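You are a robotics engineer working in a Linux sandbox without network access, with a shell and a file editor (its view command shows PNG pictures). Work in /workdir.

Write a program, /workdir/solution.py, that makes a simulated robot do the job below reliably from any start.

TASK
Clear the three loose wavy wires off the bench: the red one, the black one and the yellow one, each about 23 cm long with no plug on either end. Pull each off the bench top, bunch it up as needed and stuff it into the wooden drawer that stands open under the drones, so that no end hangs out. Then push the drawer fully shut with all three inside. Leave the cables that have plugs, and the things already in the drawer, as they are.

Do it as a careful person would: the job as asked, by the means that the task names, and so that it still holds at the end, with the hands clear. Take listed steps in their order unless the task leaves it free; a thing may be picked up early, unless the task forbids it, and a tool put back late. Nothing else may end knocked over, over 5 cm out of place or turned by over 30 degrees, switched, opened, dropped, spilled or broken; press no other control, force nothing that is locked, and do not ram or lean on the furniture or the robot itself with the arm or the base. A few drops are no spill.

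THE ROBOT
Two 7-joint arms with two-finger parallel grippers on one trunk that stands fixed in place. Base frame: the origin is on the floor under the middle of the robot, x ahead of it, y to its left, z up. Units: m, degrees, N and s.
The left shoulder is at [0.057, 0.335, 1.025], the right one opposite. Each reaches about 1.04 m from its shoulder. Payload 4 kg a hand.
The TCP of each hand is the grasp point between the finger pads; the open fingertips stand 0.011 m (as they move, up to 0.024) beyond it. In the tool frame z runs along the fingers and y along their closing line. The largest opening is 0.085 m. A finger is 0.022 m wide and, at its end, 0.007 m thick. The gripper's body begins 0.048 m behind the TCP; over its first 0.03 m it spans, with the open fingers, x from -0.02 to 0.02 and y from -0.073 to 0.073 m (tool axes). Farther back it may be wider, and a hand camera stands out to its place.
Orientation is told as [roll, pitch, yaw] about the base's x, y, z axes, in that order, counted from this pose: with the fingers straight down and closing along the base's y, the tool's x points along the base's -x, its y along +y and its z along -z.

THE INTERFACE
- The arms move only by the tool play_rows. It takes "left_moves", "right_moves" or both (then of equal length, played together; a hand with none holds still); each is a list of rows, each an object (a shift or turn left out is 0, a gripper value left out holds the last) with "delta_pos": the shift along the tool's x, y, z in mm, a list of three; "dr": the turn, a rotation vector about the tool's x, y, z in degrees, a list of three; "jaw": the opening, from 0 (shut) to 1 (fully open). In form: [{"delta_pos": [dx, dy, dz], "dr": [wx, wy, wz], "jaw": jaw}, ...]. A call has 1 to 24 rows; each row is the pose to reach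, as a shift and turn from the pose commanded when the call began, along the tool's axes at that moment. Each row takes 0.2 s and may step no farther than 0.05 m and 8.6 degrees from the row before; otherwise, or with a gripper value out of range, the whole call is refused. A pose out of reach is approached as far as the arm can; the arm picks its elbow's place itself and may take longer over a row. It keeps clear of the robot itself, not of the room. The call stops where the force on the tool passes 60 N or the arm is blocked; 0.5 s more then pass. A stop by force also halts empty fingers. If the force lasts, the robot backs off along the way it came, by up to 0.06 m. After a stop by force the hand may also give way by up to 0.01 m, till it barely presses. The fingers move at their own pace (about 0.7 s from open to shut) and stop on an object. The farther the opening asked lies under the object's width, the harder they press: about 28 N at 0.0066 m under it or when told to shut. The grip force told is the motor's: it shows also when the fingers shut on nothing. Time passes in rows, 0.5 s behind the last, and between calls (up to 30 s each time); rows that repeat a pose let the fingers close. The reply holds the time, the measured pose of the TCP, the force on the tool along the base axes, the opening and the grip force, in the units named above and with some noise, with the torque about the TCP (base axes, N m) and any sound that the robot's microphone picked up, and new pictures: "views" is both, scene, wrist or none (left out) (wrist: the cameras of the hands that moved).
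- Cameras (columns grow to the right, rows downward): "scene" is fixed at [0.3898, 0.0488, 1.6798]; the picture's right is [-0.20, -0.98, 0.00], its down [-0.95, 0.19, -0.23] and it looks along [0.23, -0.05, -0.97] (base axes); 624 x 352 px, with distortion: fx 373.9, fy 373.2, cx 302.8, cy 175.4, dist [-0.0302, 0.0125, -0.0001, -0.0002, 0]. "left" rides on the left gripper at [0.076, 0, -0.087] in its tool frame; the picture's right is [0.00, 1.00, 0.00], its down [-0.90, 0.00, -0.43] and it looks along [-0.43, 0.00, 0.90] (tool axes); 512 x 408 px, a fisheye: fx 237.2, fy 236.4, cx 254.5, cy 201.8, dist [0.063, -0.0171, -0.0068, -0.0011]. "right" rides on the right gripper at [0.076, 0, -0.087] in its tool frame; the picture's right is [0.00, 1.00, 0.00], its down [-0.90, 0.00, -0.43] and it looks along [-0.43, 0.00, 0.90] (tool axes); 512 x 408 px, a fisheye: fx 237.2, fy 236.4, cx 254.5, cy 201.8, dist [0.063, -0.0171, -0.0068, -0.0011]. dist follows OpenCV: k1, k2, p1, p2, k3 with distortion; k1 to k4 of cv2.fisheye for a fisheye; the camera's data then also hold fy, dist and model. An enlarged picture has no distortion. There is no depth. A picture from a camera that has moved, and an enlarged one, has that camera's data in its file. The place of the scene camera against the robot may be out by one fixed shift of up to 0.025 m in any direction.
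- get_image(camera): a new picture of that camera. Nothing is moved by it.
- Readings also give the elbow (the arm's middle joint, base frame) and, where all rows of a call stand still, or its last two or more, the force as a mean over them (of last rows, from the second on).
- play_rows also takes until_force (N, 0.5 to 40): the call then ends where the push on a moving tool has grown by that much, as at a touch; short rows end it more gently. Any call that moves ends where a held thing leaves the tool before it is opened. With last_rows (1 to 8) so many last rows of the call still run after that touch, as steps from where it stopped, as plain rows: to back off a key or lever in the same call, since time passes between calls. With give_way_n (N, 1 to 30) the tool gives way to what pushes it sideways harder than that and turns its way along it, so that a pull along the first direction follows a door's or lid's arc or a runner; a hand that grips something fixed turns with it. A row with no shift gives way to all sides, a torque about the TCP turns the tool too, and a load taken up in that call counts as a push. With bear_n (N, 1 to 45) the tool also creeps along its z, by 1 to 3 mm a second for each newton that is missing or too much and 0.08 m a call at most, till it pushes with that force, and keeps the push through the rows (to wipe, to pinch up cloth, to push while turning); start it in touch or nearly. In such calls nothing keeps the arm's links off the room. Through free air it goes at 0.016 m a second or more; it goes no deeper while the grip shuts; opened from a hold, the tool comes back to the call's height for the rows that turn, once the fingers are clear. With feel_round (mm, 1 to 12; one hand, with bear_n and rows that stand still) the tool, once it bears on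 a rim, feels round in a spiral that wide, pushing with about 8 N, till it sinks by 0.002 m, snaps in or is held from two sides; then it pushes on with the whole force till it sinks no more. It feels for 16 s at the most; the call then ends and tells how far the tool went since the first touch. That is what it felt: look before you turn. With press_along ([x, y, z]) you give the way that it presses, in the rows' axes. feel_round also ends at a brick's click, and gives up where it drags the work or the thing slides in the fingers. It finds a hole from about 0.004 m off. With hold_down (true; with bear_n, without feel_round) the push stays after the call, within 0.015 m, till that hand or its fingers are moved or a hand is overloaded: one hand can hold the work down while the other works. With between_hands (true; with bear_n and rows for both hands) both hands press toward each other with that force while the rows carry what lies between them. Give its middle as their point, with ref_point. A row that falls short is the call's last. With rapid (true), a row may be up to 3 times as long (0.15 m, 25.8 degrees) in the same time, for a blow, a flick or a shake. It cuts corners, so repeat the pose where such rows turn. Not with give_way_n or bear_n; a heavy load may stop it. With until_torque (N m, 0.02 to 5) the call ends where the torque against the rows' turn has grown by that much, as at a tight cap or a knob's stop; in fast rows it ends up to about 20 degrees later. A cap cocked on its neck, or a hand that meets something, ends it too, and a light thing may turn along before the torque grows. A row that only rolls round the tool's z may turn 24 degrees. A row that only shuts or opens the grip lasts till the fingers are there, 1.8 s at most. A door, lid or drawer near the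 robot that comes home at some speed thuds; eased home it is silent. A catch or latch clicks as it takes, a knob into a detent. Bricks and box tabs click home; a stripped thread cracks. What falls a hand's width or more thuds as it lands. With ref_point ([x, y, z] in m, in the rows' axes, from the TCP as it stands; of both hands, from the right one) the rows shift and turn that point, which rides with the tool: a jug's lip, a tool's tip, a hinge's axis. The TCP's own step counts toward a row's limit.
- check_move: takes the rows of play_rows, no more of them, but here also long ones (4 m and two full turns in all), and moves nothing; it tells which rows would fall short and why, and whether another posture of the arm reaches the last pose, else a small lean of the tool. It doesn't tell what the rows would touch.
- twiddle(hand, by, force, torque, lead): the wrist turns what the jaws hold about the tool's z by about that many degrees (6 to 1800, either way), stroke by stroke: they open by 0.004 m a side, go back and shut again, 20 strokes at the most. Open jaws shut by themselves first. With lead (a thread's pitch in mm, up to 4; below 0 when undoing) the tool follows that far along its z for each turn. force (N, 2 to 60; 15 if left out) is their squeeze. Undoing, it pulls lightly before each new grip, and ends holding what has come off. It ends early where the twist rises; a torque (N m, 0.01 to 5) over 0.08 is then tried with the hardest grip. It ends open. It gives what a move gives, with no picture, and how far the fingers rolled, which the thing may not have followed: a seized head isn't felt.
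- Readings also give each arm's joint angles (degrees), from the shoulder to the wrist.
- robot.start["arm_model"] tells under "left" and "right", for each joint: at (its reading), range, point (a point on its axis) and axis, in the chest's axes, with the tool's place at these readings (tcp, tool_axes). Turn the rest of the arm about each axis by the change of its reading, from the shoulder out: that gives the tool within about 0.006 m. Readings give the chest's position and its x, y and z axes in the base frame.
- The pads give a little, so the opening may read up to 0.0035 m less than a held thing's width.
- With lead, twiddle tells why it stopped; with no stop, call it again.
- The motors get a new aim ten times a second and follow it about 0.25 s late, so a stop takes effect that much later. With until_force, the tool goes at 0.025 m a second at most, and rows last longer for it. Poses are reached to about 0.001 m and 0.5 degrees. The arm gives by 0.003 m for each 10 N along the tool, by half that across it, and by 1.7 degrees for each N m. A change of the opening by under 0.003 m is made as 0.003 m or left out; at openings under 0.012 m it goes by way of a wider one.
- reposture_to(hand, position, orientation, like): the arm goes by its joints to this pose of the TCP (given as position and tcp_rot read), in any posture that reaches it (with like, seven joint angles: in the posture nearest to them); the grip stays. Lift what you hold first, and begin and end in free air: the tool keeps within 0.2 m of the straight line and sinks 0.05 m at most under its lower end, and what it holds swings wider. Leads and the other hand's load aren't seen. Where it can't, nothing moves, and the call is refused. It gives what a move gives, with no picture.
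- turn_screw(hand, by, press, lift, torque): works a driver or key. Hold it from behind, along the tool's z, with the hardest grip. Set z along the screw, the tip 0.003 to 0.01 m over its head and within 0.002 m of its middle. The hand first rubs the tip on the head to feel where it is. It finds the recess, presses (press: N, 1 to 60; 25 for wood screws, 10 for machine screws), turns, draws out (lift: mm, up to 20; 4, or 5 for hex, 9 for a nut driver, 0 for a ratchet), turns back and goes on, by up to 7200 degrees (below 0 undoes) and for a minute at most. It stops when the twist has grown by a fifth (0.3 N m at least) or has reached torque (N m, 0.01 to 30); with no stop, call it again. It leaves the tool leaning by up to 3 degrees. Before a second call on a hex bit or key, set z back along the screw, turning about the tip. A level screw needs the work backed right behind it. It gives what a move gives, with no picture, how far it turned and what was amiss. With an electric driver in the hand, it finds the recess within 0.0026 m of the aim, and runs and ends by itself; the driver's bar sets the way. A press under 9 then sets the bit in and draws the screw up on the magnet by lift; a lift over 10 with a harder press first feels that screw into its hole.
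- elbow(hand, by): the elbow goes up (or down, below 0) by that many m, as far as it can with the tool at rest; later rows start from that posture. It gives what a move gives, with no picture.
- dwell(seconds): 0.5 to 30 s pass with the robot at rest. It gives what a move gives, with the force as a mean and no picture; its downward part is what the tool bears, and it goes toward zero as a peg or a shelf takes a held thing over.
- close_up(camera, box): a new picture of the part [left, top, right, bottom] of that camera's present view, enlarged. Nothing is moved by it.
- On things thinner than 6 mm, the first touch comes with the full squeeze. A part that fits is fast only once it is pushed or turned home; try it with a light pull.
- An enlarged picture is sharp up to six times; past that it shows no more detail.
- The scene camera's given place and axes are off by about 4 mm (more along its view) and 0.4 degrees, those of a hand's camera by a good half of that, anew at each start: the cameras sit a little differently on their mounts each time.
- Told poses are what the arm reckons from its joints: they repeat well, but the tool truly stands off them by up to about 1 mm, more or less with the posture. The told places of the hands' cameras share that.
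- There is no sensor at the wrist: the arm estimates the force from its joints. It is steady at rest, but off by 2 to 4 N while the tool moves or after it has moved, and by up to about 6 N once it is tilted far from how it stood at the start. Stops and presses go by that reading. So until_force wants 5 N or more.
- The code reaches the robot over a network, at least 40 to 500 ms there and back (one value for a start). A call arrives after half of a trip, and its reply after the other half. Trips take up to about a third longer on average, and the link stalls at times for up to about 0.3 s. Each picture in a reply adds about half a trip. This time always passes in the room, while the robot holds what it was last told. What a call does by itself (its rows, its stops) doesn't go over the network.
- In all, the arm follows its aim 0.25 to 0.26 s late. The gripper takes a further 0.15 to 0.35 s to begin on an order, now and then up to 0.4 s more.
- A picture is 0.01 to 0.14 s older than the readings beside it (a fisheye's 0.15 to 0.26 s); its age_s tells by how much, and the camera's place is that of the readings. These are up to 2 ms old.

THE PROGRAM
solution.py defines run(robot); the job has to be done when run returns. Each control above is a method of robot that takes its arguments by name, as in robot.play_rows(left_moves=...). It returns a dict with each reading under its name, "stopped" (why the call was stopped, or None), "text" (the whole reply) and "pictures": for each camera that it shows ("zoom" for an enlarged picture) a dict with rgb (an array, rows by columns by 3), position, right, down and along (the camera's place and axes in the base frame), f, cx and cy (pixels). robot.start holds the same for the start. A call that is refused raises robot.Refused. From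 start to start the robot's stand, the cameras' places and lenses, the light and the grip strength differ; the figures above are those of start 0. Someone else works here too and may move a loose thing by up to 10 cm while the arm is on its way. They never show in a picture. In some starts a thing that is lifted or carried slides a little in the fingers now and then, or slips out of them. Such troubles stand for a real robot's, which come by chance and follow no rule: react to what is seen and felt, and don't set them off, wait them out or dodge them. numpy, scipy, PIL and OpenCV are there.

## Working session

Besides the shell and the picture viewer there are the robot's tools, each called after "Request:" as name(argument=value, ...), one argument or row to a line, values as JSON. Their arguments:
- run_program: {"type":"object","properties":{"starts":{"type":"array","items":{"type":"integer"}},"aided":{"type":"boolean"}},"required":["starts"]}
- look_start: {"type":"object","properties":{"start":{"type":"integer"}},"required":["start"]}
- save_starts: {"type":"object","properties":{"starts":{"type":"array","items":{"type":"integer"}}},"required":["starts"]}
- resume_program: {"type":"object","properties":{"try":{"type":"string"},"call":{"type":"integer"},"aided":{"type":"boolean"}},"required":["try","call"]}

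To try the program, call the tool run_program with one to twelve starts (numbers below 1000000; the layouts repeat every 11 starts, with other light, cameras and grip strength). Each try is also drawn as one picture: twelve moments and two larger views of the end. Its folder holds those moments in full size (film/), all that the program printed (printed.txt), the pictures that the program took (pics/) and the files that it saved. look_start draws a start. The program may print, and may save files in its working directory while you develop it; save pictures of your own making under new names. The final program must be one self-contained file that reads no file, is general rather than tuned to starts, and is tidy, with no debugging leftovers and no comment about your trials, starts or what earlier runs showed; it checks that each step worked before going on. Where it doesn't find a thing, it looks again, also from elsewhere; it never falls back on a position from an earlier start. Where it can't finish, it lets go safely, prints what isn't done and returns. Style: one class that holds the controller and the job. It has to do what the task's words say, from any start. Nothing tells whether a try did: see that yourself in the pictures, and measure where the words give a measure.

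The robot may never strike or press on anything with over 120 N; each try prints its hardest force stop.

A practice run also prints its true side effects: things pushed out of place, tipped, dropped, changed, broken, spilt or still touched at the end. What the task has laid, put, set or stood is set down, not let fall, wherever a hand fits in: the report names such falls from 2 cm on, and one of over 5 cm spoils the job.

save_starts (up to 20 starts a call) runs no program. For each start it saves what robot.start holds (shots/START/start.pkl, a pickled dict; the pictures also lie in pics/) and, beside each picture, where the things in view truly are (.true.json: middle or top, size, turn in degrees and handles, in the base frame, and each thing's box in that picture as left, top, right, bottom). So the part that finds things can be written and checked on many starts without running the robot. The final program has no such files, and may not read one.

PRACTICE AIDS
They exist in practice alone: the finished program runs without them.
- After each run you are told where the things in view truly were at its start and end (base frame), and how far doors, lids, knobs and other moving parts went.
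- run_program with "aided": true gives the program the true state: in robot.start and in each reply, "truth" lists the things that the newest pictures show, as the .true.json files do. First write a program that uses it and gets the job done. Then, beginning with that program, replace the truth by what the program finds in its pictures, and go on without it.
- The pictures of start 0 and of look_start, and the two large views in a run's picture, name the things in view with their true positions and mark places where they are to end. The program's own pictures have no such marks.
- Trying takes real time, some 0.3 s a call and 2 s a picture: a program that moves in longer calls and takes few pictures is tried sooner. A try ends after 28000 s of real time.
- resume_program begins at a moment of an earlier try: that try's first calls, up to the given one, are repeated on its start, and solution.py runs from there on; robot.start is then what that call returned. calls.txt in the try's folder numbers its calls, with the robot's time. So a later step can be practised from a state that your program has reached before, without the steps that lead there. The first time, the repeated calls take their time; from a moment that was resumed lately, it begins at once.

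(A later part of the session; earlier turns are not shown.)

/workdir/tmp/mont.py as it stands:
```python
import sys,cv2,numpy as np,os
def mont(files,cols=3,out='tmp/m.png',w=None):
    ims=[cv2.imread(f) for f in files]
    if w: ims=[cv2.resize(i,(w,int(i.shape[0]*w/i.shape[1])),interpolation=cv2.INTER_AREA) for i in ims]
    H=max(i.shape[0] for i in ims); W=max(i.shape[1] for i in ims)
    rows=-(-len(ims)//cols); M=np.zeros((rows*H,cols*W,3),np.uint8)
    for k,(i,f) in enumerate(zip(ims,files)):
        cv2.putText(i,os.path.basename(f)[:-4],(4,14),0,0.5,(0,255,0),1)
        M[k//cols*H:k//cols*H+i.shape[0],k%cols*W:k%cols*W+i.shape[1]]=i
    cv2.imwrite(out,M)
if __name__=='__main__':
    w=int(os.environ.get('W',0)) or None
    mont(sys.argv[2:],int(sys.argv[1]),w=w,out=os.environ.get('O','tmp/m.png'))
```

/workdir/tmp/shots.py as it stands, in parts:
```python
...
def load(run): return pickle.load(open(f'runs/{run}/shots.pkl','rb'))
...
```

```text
truly, parts that move: lead drawer slides from 0 (shut) to 320 (open) mm: 300 at the start, -0 to 300 on the way, 0 at the end; blue drone motor one turns from 0 (shut) to 360 (open) degrees: -0 at the start, -0 to -0 on the way, -0 at the end; skid drone motor three turns from 0 (shut) to 360 (open) degrees: 0 at the start, 0 to 0 on the way, 0 at the end; blue drone motor four turns from 0 (shut) to 360 (open) degrees: -0 at the start, -0 to -0 on the way, -0 at the end; printer power key slides from 0 (shut) to 2 (open) mm: -0 at the start, -0 to -0 on the way, -0 at the end; printer preheat key slides from 0 (shut) to 2 (open) mm: -0 at the start, -0 to -0 on the way, -0 at the end; printer start key slides from 0 (shut) to 2 (open) mm: -0 at the start, -0 to -0 on the way, -0 at the end; blue drone motor two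 turns from 0 (shut) to 360 (open) degrees: 0 at the start, 0 to 0 on the way, 0 at the end
All three wires are in the shut drawer.

start 1107: the program ran to its end; ended at 221 s after 76 calls; force stops 0; side effects: none; picture: runs/015_start1107/film.png
truly, at the start (base frame, m): spare red lead middle [0.898, 0.303, 0.762]; lead drawer middle [0.629, -0.089, 0.657], slid to 0.3 (shut 0.0, open 0.32); spare black lead middle [0.948, 0.254, 0.762]; spare yellow lead middle [0.997, 0.204, 0.762]; blue drone motor one middle [0.612, -0.19, 0.908], turned to -0.0 degrees (shut 0.0, open 360.0); skid drone motor three middle [0.655, -0.489, 0.901], turned to 0.0 degrees (shut 0.0, open 360.0); adapter cord middle [0.605, -0.385, 0.766]; two-pin plug middle [0.547, -0.443, 0.767], turned -131.0 degrees; grey battery plug middle [0.677, -0.289, 0.764], turned 138.0 degrees; mains adapter middle [0.637, -0.471, 0.775], turned 91.0 degrees; blue drone motor four middle [0.751, -0.489, 0.927], turned to -0.0 degrees (shut 0.0, open 360.0); grey battery black lead middle [0.717, -0.256, 0.766]; grey battery red lead middle [0.721, -0.261, 0.766]; blue-armed drone middle [0.824, -0.298, 0.88], turned -135.0 degrees; black pigtail lead middle [0.785, -0.272, 0.762]; grey battery middle [0.795, -0.228, 0.77], turned 38.0 degrees
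truly, at the end (base frame, m): lead drawer middle [0.841, -0.302, 0.657], slid to 0.0 (shut 0.0, open 0.32); blue drone motor one middle [0.612, -0.19, 0.908], turned to -0.0 degrees (shut 0.0, open 360.0); red battery plug middle [0.807, -0.177, 0.764], turned -101.0 degrees; blue drone motor two middle [0.9, -0.105, 0.882], turned to 0.0 degrees (shut 0.0, open 360.0); blue battery middle [0.894, -0.124, 0.773], turned 131.0 degrees; slim battery middle [0.916, -0.097, 0.777], turned 123.0 degrees; grey battery middle [0.795, -0.228, 0.77], turned 38.0 degrees; red battery red lead middle [0.868, -0.178, 0.766]; grey battery black lead middle [0.717, -0.256, 0.766]; red battery black lead middle [0.864, -0.184, 0.766]; grey battery red lead middle [0.721, -0.261, 0.766]; big battery middle [0.955, -0.098, 0.778], turned 117.0 degrees; grey battery plug middle [0.677, -0.289, 0.764], turned 138.0 degrees; skid drone motor three middle [0.655, -0.489, 0.901], turned to 0.0 degrees (shut 0.0, open 360.0); black pigtail lead middle [0.785, -0.272, 0.762]; long usb cable middle [1.01, 0.024, 0.779]
truly, parts that move: lead drawer slides from 0 (shut) to 320 (open) mm: 300 at the start, -0 to 300 on the way, 0 at the end; blue drone motor one turns from 0 (shut) to 360 (open) degrees: -0 at the start, -0 to -0 on the way, -0 at the end; skid drone motor three turns from 0 (shut) to 360 (open) degrees: 0 at the start, 0 to 0 on the way, 0 at the end; blue drone motor four turns from 0 (shut) to 360 (open) degrees: -0 at the start, -0 to -0 on the way, -0 at the end; printer power key slides from 0 (shut) to 2 (open) mm: -0 at the start, -0 to -0 on the way, -0 at the end; printer preheat key slides from 0 (shut) to 2 (open) mm: -0 at the start, -0 to -0 on the way, -0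 at the end; blue drone motor two turns from 0 (shut) to 360 (open) degrees: 0 at the start, 0 to 0 on the way, 0 at the end; black drone motor one turns from 0 (shut) to 360 (open) degrees: -0 at the start, -0 to -0 on the way, -0 at the end
All three wires are in the shut drawer.

start 1108: the program ran to its end; ended at 211 s after 75 calls; force stops 0; side effects: none; picture: runs/015_start1108/film.png
truly, at the start (base frame, m): spare red lead middle [0.934, 0.338, 0.762]; lead drawer middle [0.665, -0.054, 0.657], slid to 0.3 (shut 0.0, open 0.32); spare black lead middle [0.983, 0.289, 0.762]; spare yellow lead middle [1.033, 0.239, 0.762]; blue drone motor one middle [0.648, -0.154, 0.908], turned to -0.0 degrees (shut 0.0, open 360.0); adapter cord middle [0.641, -0.349, 0.766]; two-pin plug middle [0.582, -0.408, 0.767], turned -131.0 degrees; grey battery plug middle [0.712, -0.254, 0.764], turned 138.0 degrees; skid drone motor three middle [0.691, -0.454, 0.901], turned to 0.0 degrees (shut 0.0, open 360.0); grey battery black lead middle [0.752, -0.221, 0.766]; grey battery red lead middle [0.756, -0.226, 0.766]; mains adapter middle [0.673, -0.436, 0.775], turned 91.0 degrees; black wire reel middle [0.513, -0.143, 0.647], turned -135.0 degrees; blue drone motor four middle [0.787, -0.453, 0.927], turned to -0.0 degrees (shut 0.0, open 360.0); blue-armed drone middle [0.86, -0.263, 0.88], turned -135.0 degrees; black pigtail lead middle [0.82, -0.237, 0.762]
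truly, at the end (base frame, m): lead drawer middle [0.877, -0.266, 0.657], slid to 0.0 (shut 0.0, open 0.32); blue drone motor one middle [0.648, -0.154, 0.908], turned to -0.0 degrees (shut 0.0, open 360.0); red battery plug middle [0.843, -0.142, 0.764], turned -101.0 degrees; blue drone motor two middle [0.935, -0.07, 0.882], turned to 0.0 degrees (shut 0.0, open 360.0); blue battery middle [0.929, -0.089, 0.773], turned 131.0 degrees; slim battery middle [0.951, -0.062, 0.777], turned 123.0 degrees; red battery red lead middle [0.903, -0.143, 0.766]; grey battery middle [0.83, -0.193, 0.77], turned 38.0 degrees; red battery black lead middle [0.899, -0.148, 0.766]; grey battery black lead middle [0.752, -0.221, 0.766]; grey battery red lead middle [0.756, -0.226, 0.766]; big battery middle [0.991, -0.062, 0.778], turned 117.0 degrees; grey battery plug middle [0.712, -0.254, 0.764], turned 138.0 degrees; long usb cable middle [1.046, 0.059, 0.779]; green-label battery middle [1.025, -0.033, 0.775], turned 123.0 degrees; black pigtail lead middle [0.82, -0.237, 0.762]
truly, parts that move: lead drawer slides from 0 (shut) to 320 (open) mm: 300 at the start, -0 to 300 on the way, 0 at the end; blue drone motor one turns from 0 (shut) to 360 (open) degrees: -0 at the start, -0 to -0 on the way, -0 at the end; skid drone motor three turns from 0 (shut) to 360 (open) degrees: 0 at the start, 0 to 0 on the way, 0 at the end; blue drone motor four turns from 0 (shut) to 360 (open) degrees: -0 at the start, -0 to -0 on the way, -0 at the end; printer power key slides from 0 (shut) to 2 (open) mm: -0 at the start, -0 to -0 on the way, -0 at the end; printer preheat key slides from 0 (shut) to 2 (open) mm: -0 at the start, -0 to -0 on the way, -0 at the end; blue drone motor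 two turns from 0 (shut) to 360 (open) degrees: 0 at the start, 0 to 0 on the way, 0 at the end; black drone motor one turns from 0 (shut) to 360 (open) degrees: -0 at the start, -0 to -0 on the way, -0 at the end
All three wires are in the shut drawer.

start 1109: the program ran to its end; ended at 204 s after 75 calls; force stops 0; side effects: none; picture: runs/015_start1109/film.png
truly, at the start (base frame, m): spare red lead middle [0.898, 0.374, 0.762]; lead drawer middle [0.629, -0.019, 0.657], slid to 0.3 (shut 0.0, open 0.32); spare black lead middle [0.948, 0.324, 0.762]; spare yellow lead middle [0.997, 0.275, 0.762]; blue drone motor one middle [0.612, -0.119, 0.908], turned to -0.0 degrees (shut 0.0, open 360.0); skid drone motor three middle [0.655, -0.418, 0.901], turned to 0.0 degrees (shut 0.0, open 360.0); adapter cord middle [0.605, -0.314, 0.766]; grey battery plug middle [0.677, -0.219, 0.764], turned 138.0 degrees; two-pin plug middle [0.547, -0.372, 0.767], turned -131.0 degrees; grey battery black lead middle [0.717, -0.185, 0.766]; grey battery red lead middle [0.721, -0.191, 0.766]; blue drone motor four middle [0.751, -0.418, 0.927], turned to -0.0 degrees (shut 0.0, open 360.0); blue-armed drone middle [0.824, -0.228, 0.88], turned -135.0 degrees; mains adapter middle [0.637, -0.4, 0.775], turned 91.0 degrees; black pigtail lead middle [0.785, -0.201, 0.762]; grey battery middle [0.795, -0.157, 0.77], turned 38.0 degrees
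truly, at the end (base frame, m): lead drawer middle [0.841, -0.231, 0.657], slid to 0.0 (shut 0.0, open 0.32); blue drone motor one middle [0.612, -0.119, 0.908], turned to -0.0 degrees (shut 0.0, open 360.0); red battery plug middle [0.807, -0.107, 0.764], turned -101.0 degrees; blue drone motor two middle [0.9, -0.034, 0.882], turned to 0.0 degrees (shut 0.0, open 360.0); blue battery middle [0.894, -0.053, 0.773], turned 131.0 degrees; slim battery middle [0.916, -0.026, 0.777], turned 123.0 degrees; red battery red lead middle [0.868, -0.107, 0.766]; grey battery middle [0.795, -0.157, 0.77], turned 38.0 degrees; red battery black lead middle [0.864, -0.113, 0.766]; grey battery black lead middle [0.717, -0.185, 0.766]; skid drone motor three middle [0.655, -0.418, 0.901], turned to 0.0 degrees (shut 0.0, open 360.0); grey battery red lead middle [0.721, -0.191, 0.766]; big battery middle [0.955, -0.027, 0.778], turned 117.0 degrees; printer power key middle [0.339, -0.535, 0.784], slid to -0.0 (shut 0.0, open 0.002); two-pin plug middle [0.547, -0.372, 0.767], turned -131.0 degrees; grey battery plug middle [0.677, -0.219, 0.764], turned 138.0 degrees
truly, parts that move: lead drawer slides from 0 (shut) to 320 (open) mm: 300 at the start, -0 to 300 on the way, 0 at the end; blue drone motor one turns from 0 (shut) to 360 (open) degrees: -0 at the start, -0 to -0 on the way, -0 at the end; skid drone motor three turns from 0 (shut) to 360 (open) degrees: 0 at the start, 0 to 0 on the way, 0 at the end; blue drone motor four turns from 0 (shut) to 360 (open) degrees: -0 at the start, -0 to -0 on the way, -0 at the end; printer power key slides from 0 (shut) to 2 (open) mm: -0 at the start, -0 to -0 on the way, -0 at the end; printer preheat key slides from 0 (shut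) to 2 (open) mm: -0 at the start, -0 to -0 on the way, -0 at the end; printer start key slides from 0 (shut) to 2 (open) mm: -0 at the start, -0 to -0 on the way, -0 at the end; blue drone motor two turns from 0 (shut) to 360 (open) degrees: 0 at the start, 0 to 0 on the way, 0 at the end
All three wires are in the shut drawer.

start 1110: the program ran to its end; ended at 210 s after 76 calls; force stops 0; side effects: none; picture: runs/015_start1110/film.png
truly, at the start (base frame, m): spare red lead middle [0.898, 0.303, 0.762]; lead drawer middle [0.629, -0.089, 0.657], slid to 0.3 (shut 0.0, open 0.32); spare black lead middle [0.948, 0.254, 0.762]; spare yellow lead middle [0.997, 0.204, 0.762]; blue drone motor one middle [0.612, -0.19, 0.908], turned to -0.0 degrees (shut 0.0, open 360.0); skid drone motor three middle [0.655, -0.489, 0.901], turned to 0.0 degrees (shut 0.0, open 360.0); adapter cord middle [0.605, -0.385, 0.766]; grey battery plug middle [0.677, -0.289, 0.764], turned 138.0 degrees; two-pin plug middle [0.547, -0.443, 0.767], turned -131.0 degrees; grey battery black lead middle [0.717, -0.256, 0.766]; grey battery red lead middle [0.721, -0.261, 0.766]; blue drone motor four middle [0.751, -0.489, 0.927], turned to -0.0 degrees (shut 0.0, open 360.0); mains adapter middle [0.637, -0.471, 0.775], turned 91.0 degrees; blue-armed drone middle [0.824, -0.298, 0.88], turned -135.0 degrees; black pigtail lead middle [0.785, -0.272, 0.762]; grey battery middle [0.795, -0.228, 0.77], turned 38.0 degrees
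truly, at the end (base frame, m): lead drawer middle [0.841, -0.302, 0.657], slid to 0.0 (shut 0.0, open 0.32); blue drone motor one middle [0.612, -0.19, 0.908], turned to -0.0 degrees (shut 0.0, open 360.0); red battery plug middle [0.807, -0.177, 0.764], turned -101.0 degrees; blue drone motor two middle [0.9, -0.105, 0.882], turned to 0.0 degrees (shut 0.0, open 360.0); blue battery middle [0.894, -0.124, 0.773], turned 131.0 degrees; slim battery middle [0.916, -0.097, 0.777], turned 123.0 degrees; grey battery middle [0.795, -0.228, 0.77], turned 38.0 degrees; red battery red lead middle [0.868, -0.178, 0.766]; grey battery black lead middle [0.717, -0.256, 0.766]; red battery black lead middle [0.864, -0.184, 0.766]; grey battery red lead middle [0.721, -0.261, 0.766]; big battery middle [0.955, -0.098, 0.778], turned 117.0 degrees; grey battery plug middle [0.677, -0.289, 0.764], turned 138.0 degrees; skid drone motor three middle [0.655, -0.489, 0.901], turned to 0.0 degrees (shut 0.0, open 360.0); black pigtail lead middle [0.785, -0.272, 0.762]; long usb cable middle [1.01, 0.024, 0.779]
truly, parts that move: lead drawer slides from 0 (shut) to 320 (open) mm: 300 at the start, -0 to 300 on the way, 0 at the end; blue drone motor one turns from 0 (shut) to 360 (open) degrees: -0 at the start, -0 to -0 on the way, -0 at the end; skid drone motor three turns from 0 (shut) to 360 (open) degrees: 0 at the start, 0 to 0 on the way, 0 at the end; blue drone motor four turns from 0 (shut) to 360 (open) degrees: -0 at the start, -0 to -0 on the way, -0 at the end; printer power key slides from 0 (shut) to 2 (open) mm: -0 at the start, -0 to -0 on the way, -0 at the end; printer preheat key slides from 0 (shut) to 2 (open) mm: -0 at the start, -0 to -0 on the way, -0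 at the end; blue drone motor two turns from 0 (shut) to 360 (open) degrees: 0 at the start, 0 to 0 on the way, 0 at the end; black drone motor one turns from 0 (shut) to 360 (open) degrees: -0 at the start, -0 to -0 on the way, -0 at the end
All three wires are in the shut drawer.

start 654321: the program ran to its end; ended at 203 s after 75 calls; force stops 0; side effects: none; picture: runs/015_start654321/film.png
truly, at the start (base frame, m): spare red lead middle [0.934, 0.339, 0.762]; lead drawer middle [0.665, -0.054, 0.657], slid to 0.3 (shut 0.0, open 0.32); spare black lead middle [0.983, 0.289, 0.762]; spare yellow lead middle [1.033, 0.24, 0.762]; blue drone motor one middle [0.648, -0.154, 0.908], turned to -0.0 degrees (shut 0.0, open 360.0); skid drone motor three middle [0.691, -0.453, 0.901], turned to 0.0 degrees (shut 0.0, open 360.0); two-pin plug middle [0.582, -0.408, 0.767], turned -131.0 degrees; adapter cord middle [0.641, -0.349, 0.766]; grey battery plug middle [0.712, -0.254, 0.764], turned 138.0 degrees; mains adapter middle [0.673, -0.435, 0.775], turned 91.0 degrees; green landing foot middle [0.725, 0.098, 0.65], turned -135.0 degrees; blue drone motor four middle [0.787, -0.453, 0.927], turned to -0.0 degrees (shut 0.0, open 360.0); blue landing foot middle [0.675, 0.048, 0.65], turned -135.0 degrees; grey battery black lead middle [0.752, -0.221, 0.766]; grey battery red lead middle [0.756, -0.226, 0.766]; printer power key middle [0.374, -0.571, 0.784], slid to -0.0 (shut 0.0, open 0.002)
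truly, at the end (base frame, m): lead drawer middle [0.877, -0.266, 0.657], slid to 0.0 (shut 0.0, open 0.32); blue drone motor one middle [0.648, -0.154, 0.908], turned to -0.0 degrees (shut 0.0, open 360.0); red battery plug middle [0.843, -0.142, 0.764], turned -101.0 degrees; blue drone motor two middle [0.935, -0.07, 0.882], turned to 0.0 degrees (shut 0.0, open 360.0); blue battery middle [0.929, -0.089, 0.773], turned 131.0 degrees; slim battery middle [0.951, -0.062, 0.777], turned 123.0 degrees; grey battery middle [0.83, -0.192, 0.77], turned 38.0 degrees; red battery red lead middle [0.903, -0.142, 0.766]; grey battery black lead middle [0.752, -0.221, 0.766]; red battery black lead middle [0.899, -0.148, 0.766]; grey battery red lead middle [0.756, -0.226, 0.766]; big battery middle [0.991, -0.062, 0.778], turned 117.0 degrees; grey battery plug middle [0.712, -0.254, 0.764], turned 138.0 degrees; black pigtail lead middle [0.82, -0.236, 0.762]; long usb cable middle [1.046, 0.059, 0.779]; green-label battery middle [1.025, -0.032, 0.775], turned 123.0 degrees
truly, parts that move: lead drawer slides from 0 (shut) to 320 (open) mm: 300 at the start, -0 to 300 on the way, 0 at the end; blue drone motor one turns from 0 (shut) to 360 (open) degrees: -0 at the start, -0 to -0 on the way, -0 at the end; skid drone motor three turns from 0 (shut) to 360 (open) degrees: 0 at the start, 0 to 0 on the way, 0 at the end; blue drone motor four turns from 0 (shut) to 360 (open) degrees: -0 at the start, -0 to -0 on the way, -0 at the end; printer power key slides from 0 (shut) to 2 (open) mm: -0 at the start, -0 to -0 on the way, -0 at the end; printer preheat key slides from 0 (shut) to 2 (open) mm: -0 at the start, -0 to -0 on the way, -0 at the end; printer start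 key slides from 0 (shut) to 2 (open) mm: -0 at the start, -0 to -0 on the way, -0 at the end; blue drone motor two turns from 0 (shut) to 360 (open) degrees: 0 at the start, 0 to 0 on the way, 0 at the end
All three wires are in the shut drawer.
```

```bash
cd /workdir && md5sum solution.py main.py && wc -l solution.py && ls runs | tail -20 && python3 -c "
import sys,glob
sys.path.insert(0,'tmp')
from mont import mont
mont([sorted(glob.glob(d+'/pics/*_left.png'))[-3] for d in sorted(glob.glob('runs/015*'))],4,w=320)"
```

```text
d9602c95df1633952390c71a32b1e403  solution.py
d9602c95df1633952390c71a32b1e403  main.py
885 solution.py
013_start47
013_start48
014_start250007
014_start480019
014_start5001
014_start731555
014_start77123
014_start999001
015_start1100
015_start1101
015_start1102
015_start1103
015_start1104
015_start1105
015_start1106
015_start1107
015_start1108
015_start1109
015_start1110
015_start654321
```

View /workdir/tmp/m.png

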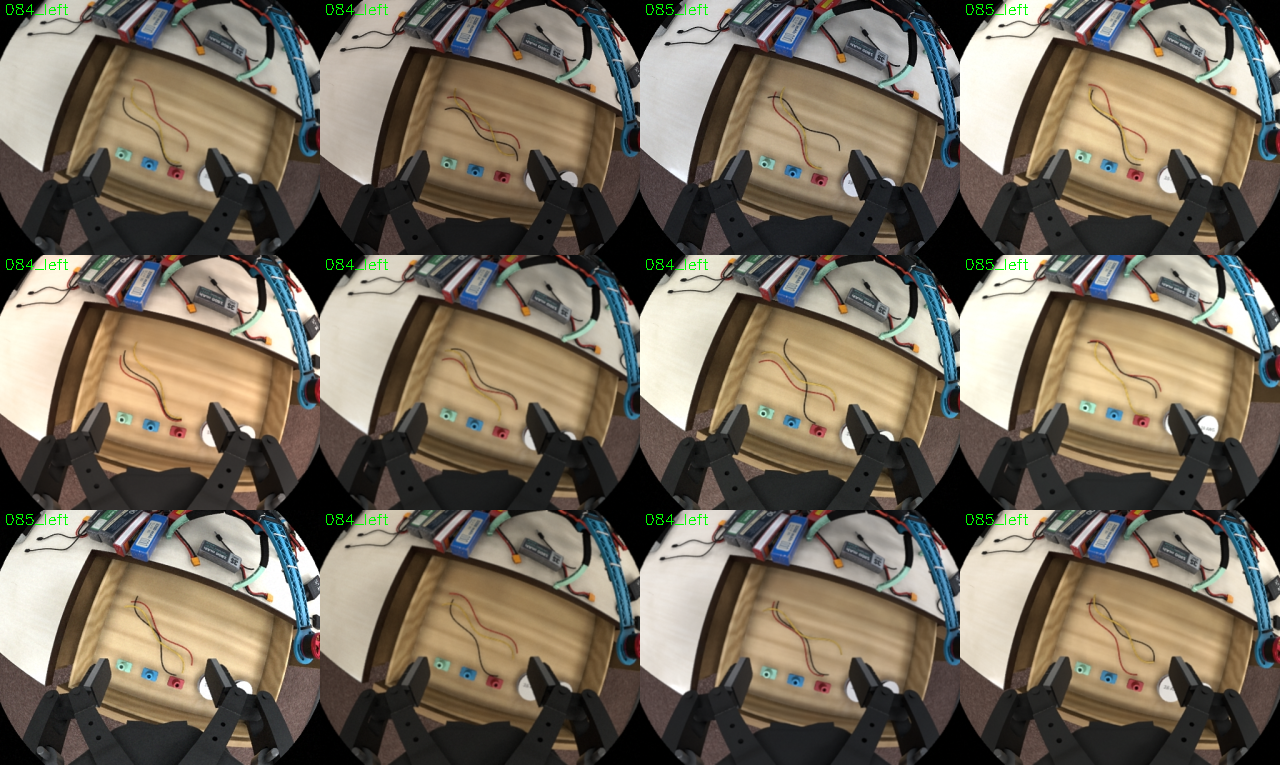

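```bash
cd /workdir && ls runs/015_start1102 runs/015_start1102/film runs/015_start1102/pics | head -100; for d in runs/015*; do echo $d; cat $d/printed.txt; done
```

```text
runs/015_start1102:
calls.txt
film
film.png
pics
printed.txt
solution.py

runs/015_start1102/film:
00_0s.png
01_12s.png
02_39s.png
03_53s.png
04_73s.png
05_88s.png
06_110s.png
07_125s.png
08_146s.png
09_165s.png
10_198s.png
11_219s.png

runs/015_start1102/pics:
000_left.json
000_left.png
000_right.json
000_right.png
000_scene.json
000_scene.png
004_left.json
004_left.png
005_left.json
005_left.png
007_left.json
007_left.png
008_left.json
008_left.png
009_left.json
009_left.png
011_left.json
011_left.png
013_left.json
013_left.png
014_left.json
014_left.png
015_left.json
015_left.png
033_left.json
033_left.png
034_left.json
034_left.png
036_left.json
036_left.png
037_left.json
037_left.png
039_left.json
039_left.png
040_left.json
040_left.png
041_left.json
041_left.png
059_left.json
059_left.png
060_left.json
060_left.png
061_left.json
061_left.png
063_left.json
063_left.png
064_left.json
064_left.png
066_left.json
066_left.png
067_left.json
067_left.png
084_left.json
084_left.png
085_left.json
085_left.png
086_left.json
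086_left.png
102_left.json
102_left.png
runs/015_start1100
All three wires are in the shut drawer.
runs/015_start1101
All three wires are in the shut drawer.
runs/015_start1102
All three wires are in the shut drawer.
runs/015_start1103
All three wires are in the shut drawer.
runs/015_start1104
All three wires are in the shut drawer.
runs/015_start1105
All three wires are in the shut drawer.
runs/015_start1106
All three wires are in the shut drawer.
runs/015_start1107
All three wires are in the shut drawer.
runs/015_start1108
All three wires are in the shut drawer.
runs/015_start1109
All three wires are in the shut drawer.
runs/015_start1110
All three wires are in the shut drawer.
runs/015_start654321
All three wires are in the shut drawer.
```

```bash
cd /workdir && python3 -c "
import sys,glob
sys.path.insert(0,'tmp')
from mont import mont
mont([sorted(glob.glob(d+'/film/11_*.png'))[-1] for d in sorted(glob.glob('runs/015*'))],3,w=480)"; cp tmp/m.png tmp/end_frames.png; for d in runs/015*; do cmp $d/solution.py solution.py && echo same; done; grep -il thud runs/015*/calls.txt
```

```text
same
same
same
same
same
same
same
same
same
same
same
same
```

View /workdir/tmp/end_frames.png

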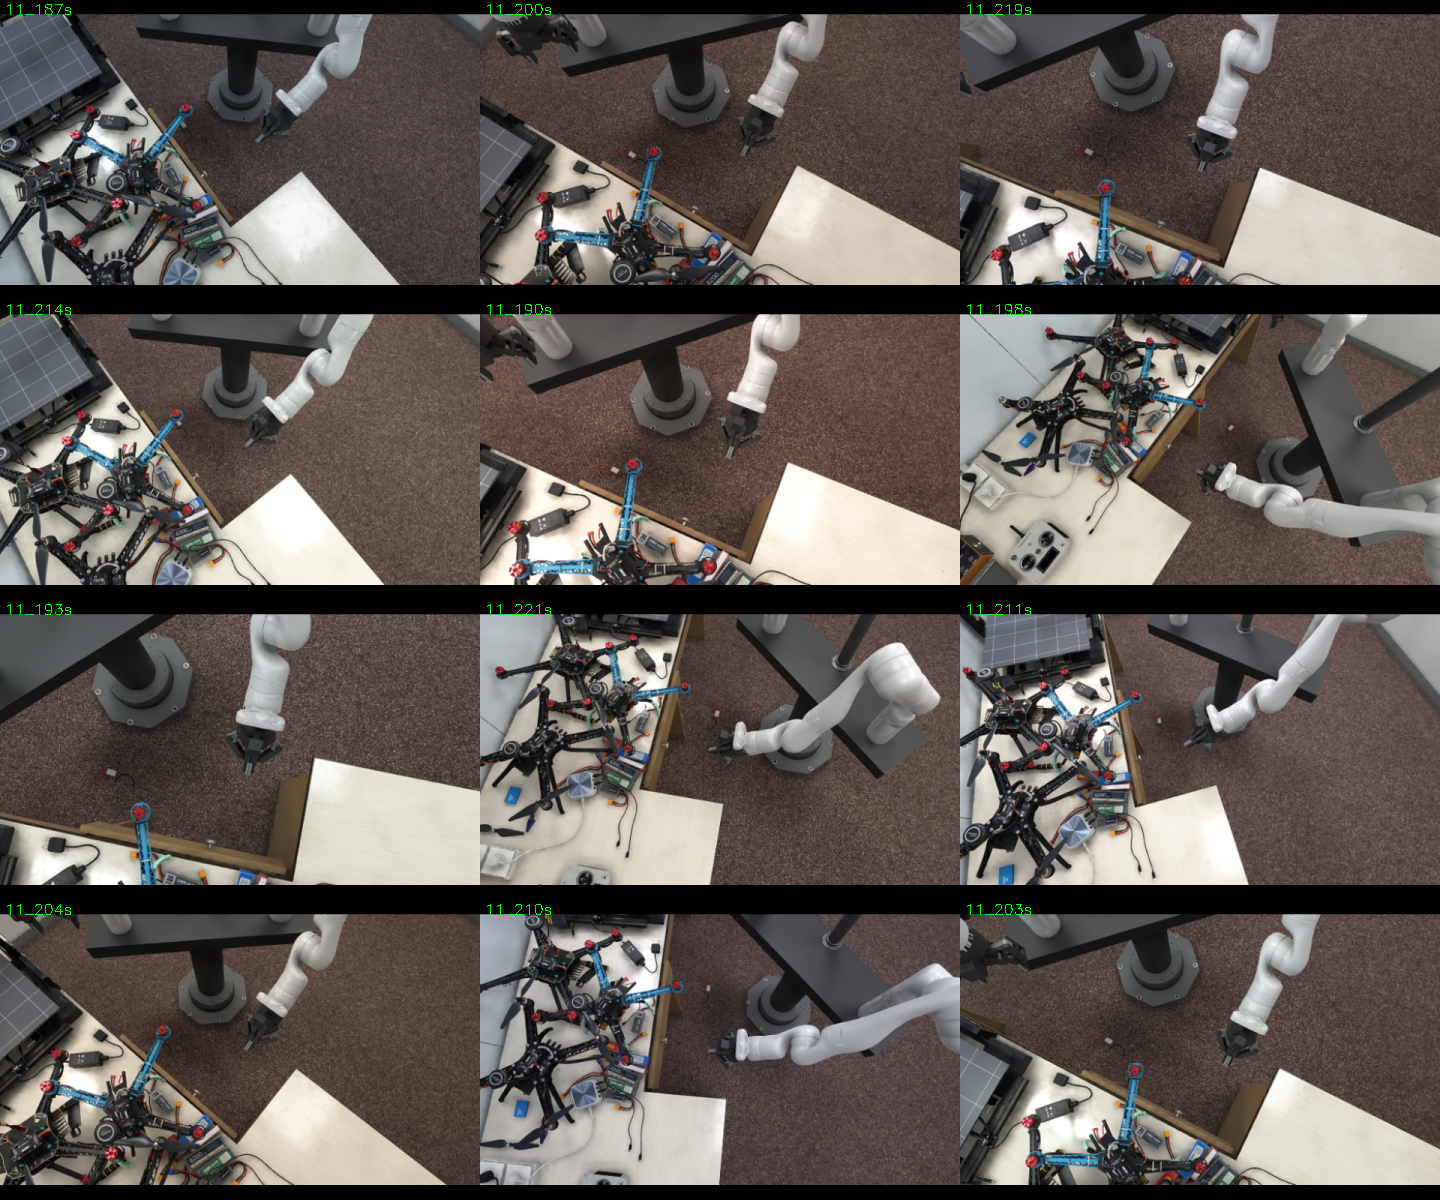

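```bash
cd /workdir && python3 -c "
from PIL import Image
import glob
ims=[]
for s in ('1106','1102','1107'):
    f=sorted(glob.glob('runs/015_start%s/film/*.png'%s))
    ims.append([Image.open(f[0]).convert('RGB'),Image.open(f[-1]).convert('RGB')])
w,h=ims[0][0].size
print(w,h)
W=720;H=int(h*W/w)
m=Image.new('RGB',(2*W,3*H))
for i,r in enumerate(ims):
    for j,im in enumerate(r): m.paste(im.resize((W,H),Image.LANCZOS),(j*W,i*H))
m.save('tmp/floor_item.png')
"; python3 - <<'E'
import json,glob
fs=sorted(glob.glob('/workdir/shots/*/pics/*.true.json'))
print(len(fs))
seen={}
for f in fs:
    d=json.load(open(f))
    items=d if isinstance(d,list) else d.get('things',d)
    try:
        for t in items:
            if isinstance(t,dict):
                seen.setdefault(t.get('name'),t)
    except Exception as e: print(e)
for k,v in seen.items(): print(k, str(v)[:170])
E
```

```text
640 400
180
spare red lead {'name': 'spare red lead', 'centre': [0.898, 0.374, 0.762], 'corners': [[0.823, 0.299, 0.762], [0.976, 0.452, 0.762], [0.976, 0.46, 0.762], [0.81, 0.3, 0.762]], 'top_z': 
lead drawer {'name': 'lead drawer', 'centre': [0.629, -0.019, 0.657], 'handles': [[0.547, 0.156, 0.676]], 'moves': 'slides', 'axis': [-0.71, 0.71, 0.0], 'now': 0.3, 'shut_open': [0.0
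spare black lead {'name': 'spare black lead', 'centre': [0.948, 0.324, 0.762], 'corners': [[0.872, 0.249, 0.762], [1.026, 0.402, 0.762], [1.025, 0.41, 0.762], [0.86, 0.25, 0.762]], 'top_z
spare yellow lead {'name': 'spare yellow lead', 'centre': [0.997, 0.275, 0.762], 'corners': [[0.922, 0.2, 0.762], [1.075, 0.353, 0.762], [1.075, 0.361, 0.762], [0.909, 0.201, 0.762]], 'top
blue drone motor one {'name': 'blue drone motor one', 'centre': [0.612, -0.119, 0.908], 'moves': 'turns', 'axis': [0.06, 0.09, 0.99], 'pivot': [0.611, -0.12, 0.893], 'now': -0.0, 'shut_open':
skid drone motor three {'name': 'skid drone motor three', 'centre': [0.655, -0.418, 0.901], 'moves': 'turns', 'axis': [-0.11, -0.07, 0.99], 'pivot': [0.657, -0.417, 0.885], 'now': 0.0, 'shut_op
two-pin plug {'name': 'two-pin plug', 'centre': [0.547, -0.372, 0.767], 'size': [0.054, 0.034, 0.014], 'yaw': -131.0, 'tilt': 0, 'foot_top_z': [0.76, 0.774], 'box': [-24, 189, -20, 20
adapter cord {'name': 'adapter cord', 'centre': [0.605, -0.314, 0.766], 'corners': [[0.636, -0.332, 0.775], [0.625, -0.289, 0.763], [0.564, -0.352, 0.767], [0.564, -0.352, 0.767]], 't
grey battery plug {'name': 'grey battery plug', 'centre': [0.677, -0.219, 0.764], 'size': [0.016, 0.008, 0.022], 'yaw': 138.0, 'tilt': 90, 'foot_top_z': [0.76, 0.768], 'box': [16, 242, 25,
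blue drone motor four {'name': 'blue drone motor four', 'centre': [0.751, -0.418, 0.927], 'moves': 'turns', 'axis': [0.06, 0.09, 0.99], 'pivot': [0.75, -0.419, 0.911], 'now': -0.0, 'shut_open'
mains adapter {'name': 'mains adapter', 'centre': [0.637, -0.4, 0.775], 'size': [0.139, 0.044, 0.03], 'yaw': 91.0, 'tilt': 0, 'foot_top_z': [0.76, 0.79], 'box': [-24, 217, -7, 242]}
grey battery black lead {'name': 'grey battery black lead', 'centre': [0.717, -0.185, 0.766], 'corners': [[0.76, -0.181, 0.772], [0.76, -0.181, 0.772], [0.681, -0.209, 0.764], [0.681, -0.209, 0.
grey battery red lead {'name': 'grey battery red lead', 'centre': [0.721, -0.191, 0.766], 'corners': [[0.764, -0.186, 0.772], [0.764, -0.186, 0.772], [0.698, -0.19, 0.762], [0.686, -0.214, 0.7
blue-armed drone {'name': 'blue-armed drone', 'centre': [0.824, -0.228, 0.88], 'size': [0.417, 0.493, 0.24], 'yaw': -135.0, 'tilt': 0, 'foot_top_z': [0.76, 1.0], 'box': [-21, 248, 135, 43
green landing foot {'name': 'green landing foot', 'centre': [0.689, 0.133, 0.65], 'size': [0.04, 0.026, 0.03], 'yaw': -135.0, 'tilt': 0, 'foot_top_z': [0.635, 0.665], 'box': [168, 219, 190,
blue landing foot {'name': 'blue landing foot', 'centre': [0.64, 0.084, 0.65], 'size': [0.04, 0.026, 0.03], 'yaw': -135.0, 'tilt': 0, 'foot_top_z': [0.635, 0.665], 'box': [142, 197, 164, 2
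black wire reel {'name': 'black wire reel', 'centre': [0.477, -0.178, 0.647], 'size': [0.07, 0.07, 0.024], 'yaw': -135.0, 'tilt': 0, 'foot_top_z': [0.635, 0.658], 'box': [54, 114, 91, 15
red wire reel {'name': 'red wire reel', 'centre': [0.541, -0.114, 0.647], 'size': [0.07, 0.07, 0.024], 'yaw': -135.0, 'tilt': 0, 'foot_top_z': [0.635, 0.658], 'box': [83, 143, 120, 182
black pigtail lead {'name': 'black pigtail lead', 'centre': [0.785, -0.272, 0.762], 'corners': [[0.833, -0.261, 0.765], [0.833, -0.261, 0.765], [0.748, -0.288, 0.762], [0.746, -0.296, 0.762
grey battery {'name': 'grey battery', 'centre': [0.795, -0.228, 0.77], 'size': [0.087, 0.031, 0.02], 'yaw': 38.0, 'tilt': 0, 'foot_top_z': [0.76, 0.78], 'box': [69, 256, 106, 291]}
printer power key {'name': 'printer power key', 'centre': [0.374, -0.571, 0.784], 'handles': [[0.373, -0.57, 0.784]], 'moves': 'slides', 'axis': [0.71, -0.71, 0.0], 'now': -0.0, 'shut_open
red landing foot {'name': 'red landing foot', 'centre': [0.626, -0.001, 0.65], 'size': [0.04, 0.026, 0.03], 'yaw': -135.0, 'tilt': 0, 'foot_top_z': [0.635, 0.665], 'box': [155, 186, 175, 
```

View /workdir/tmp/floor_item.png

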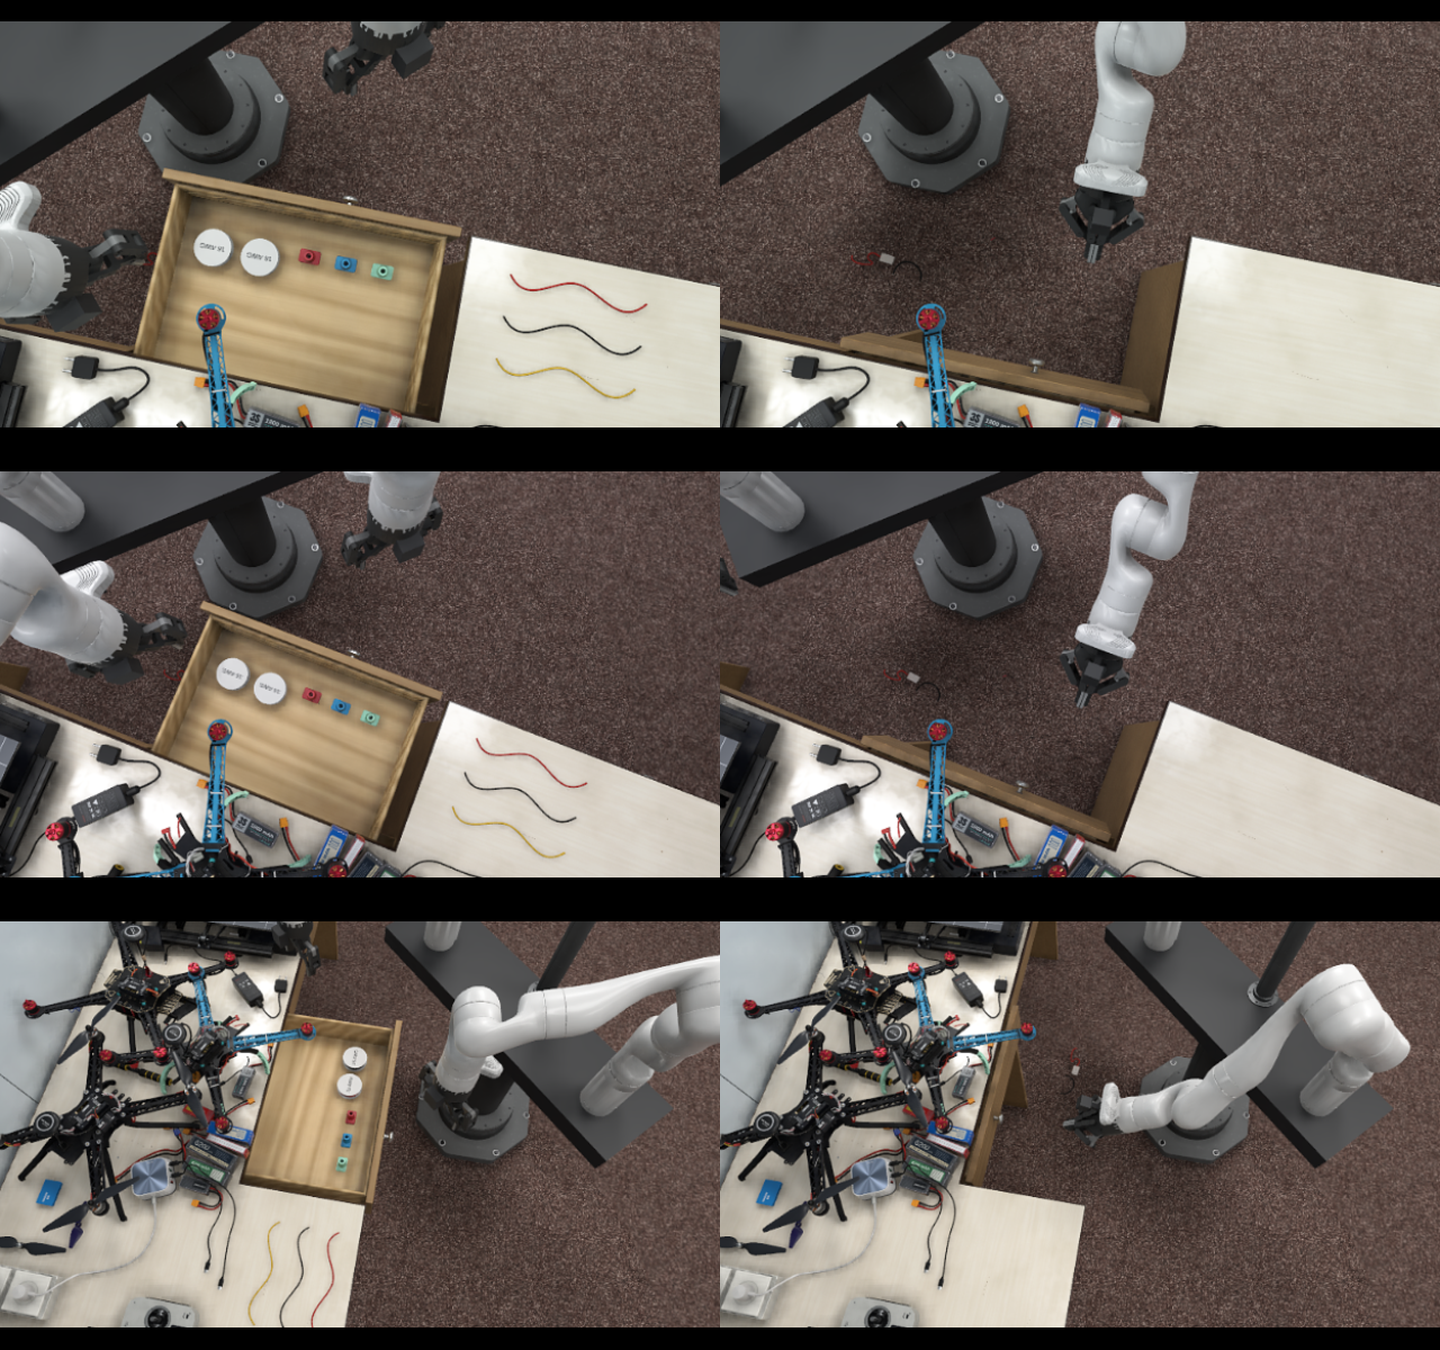

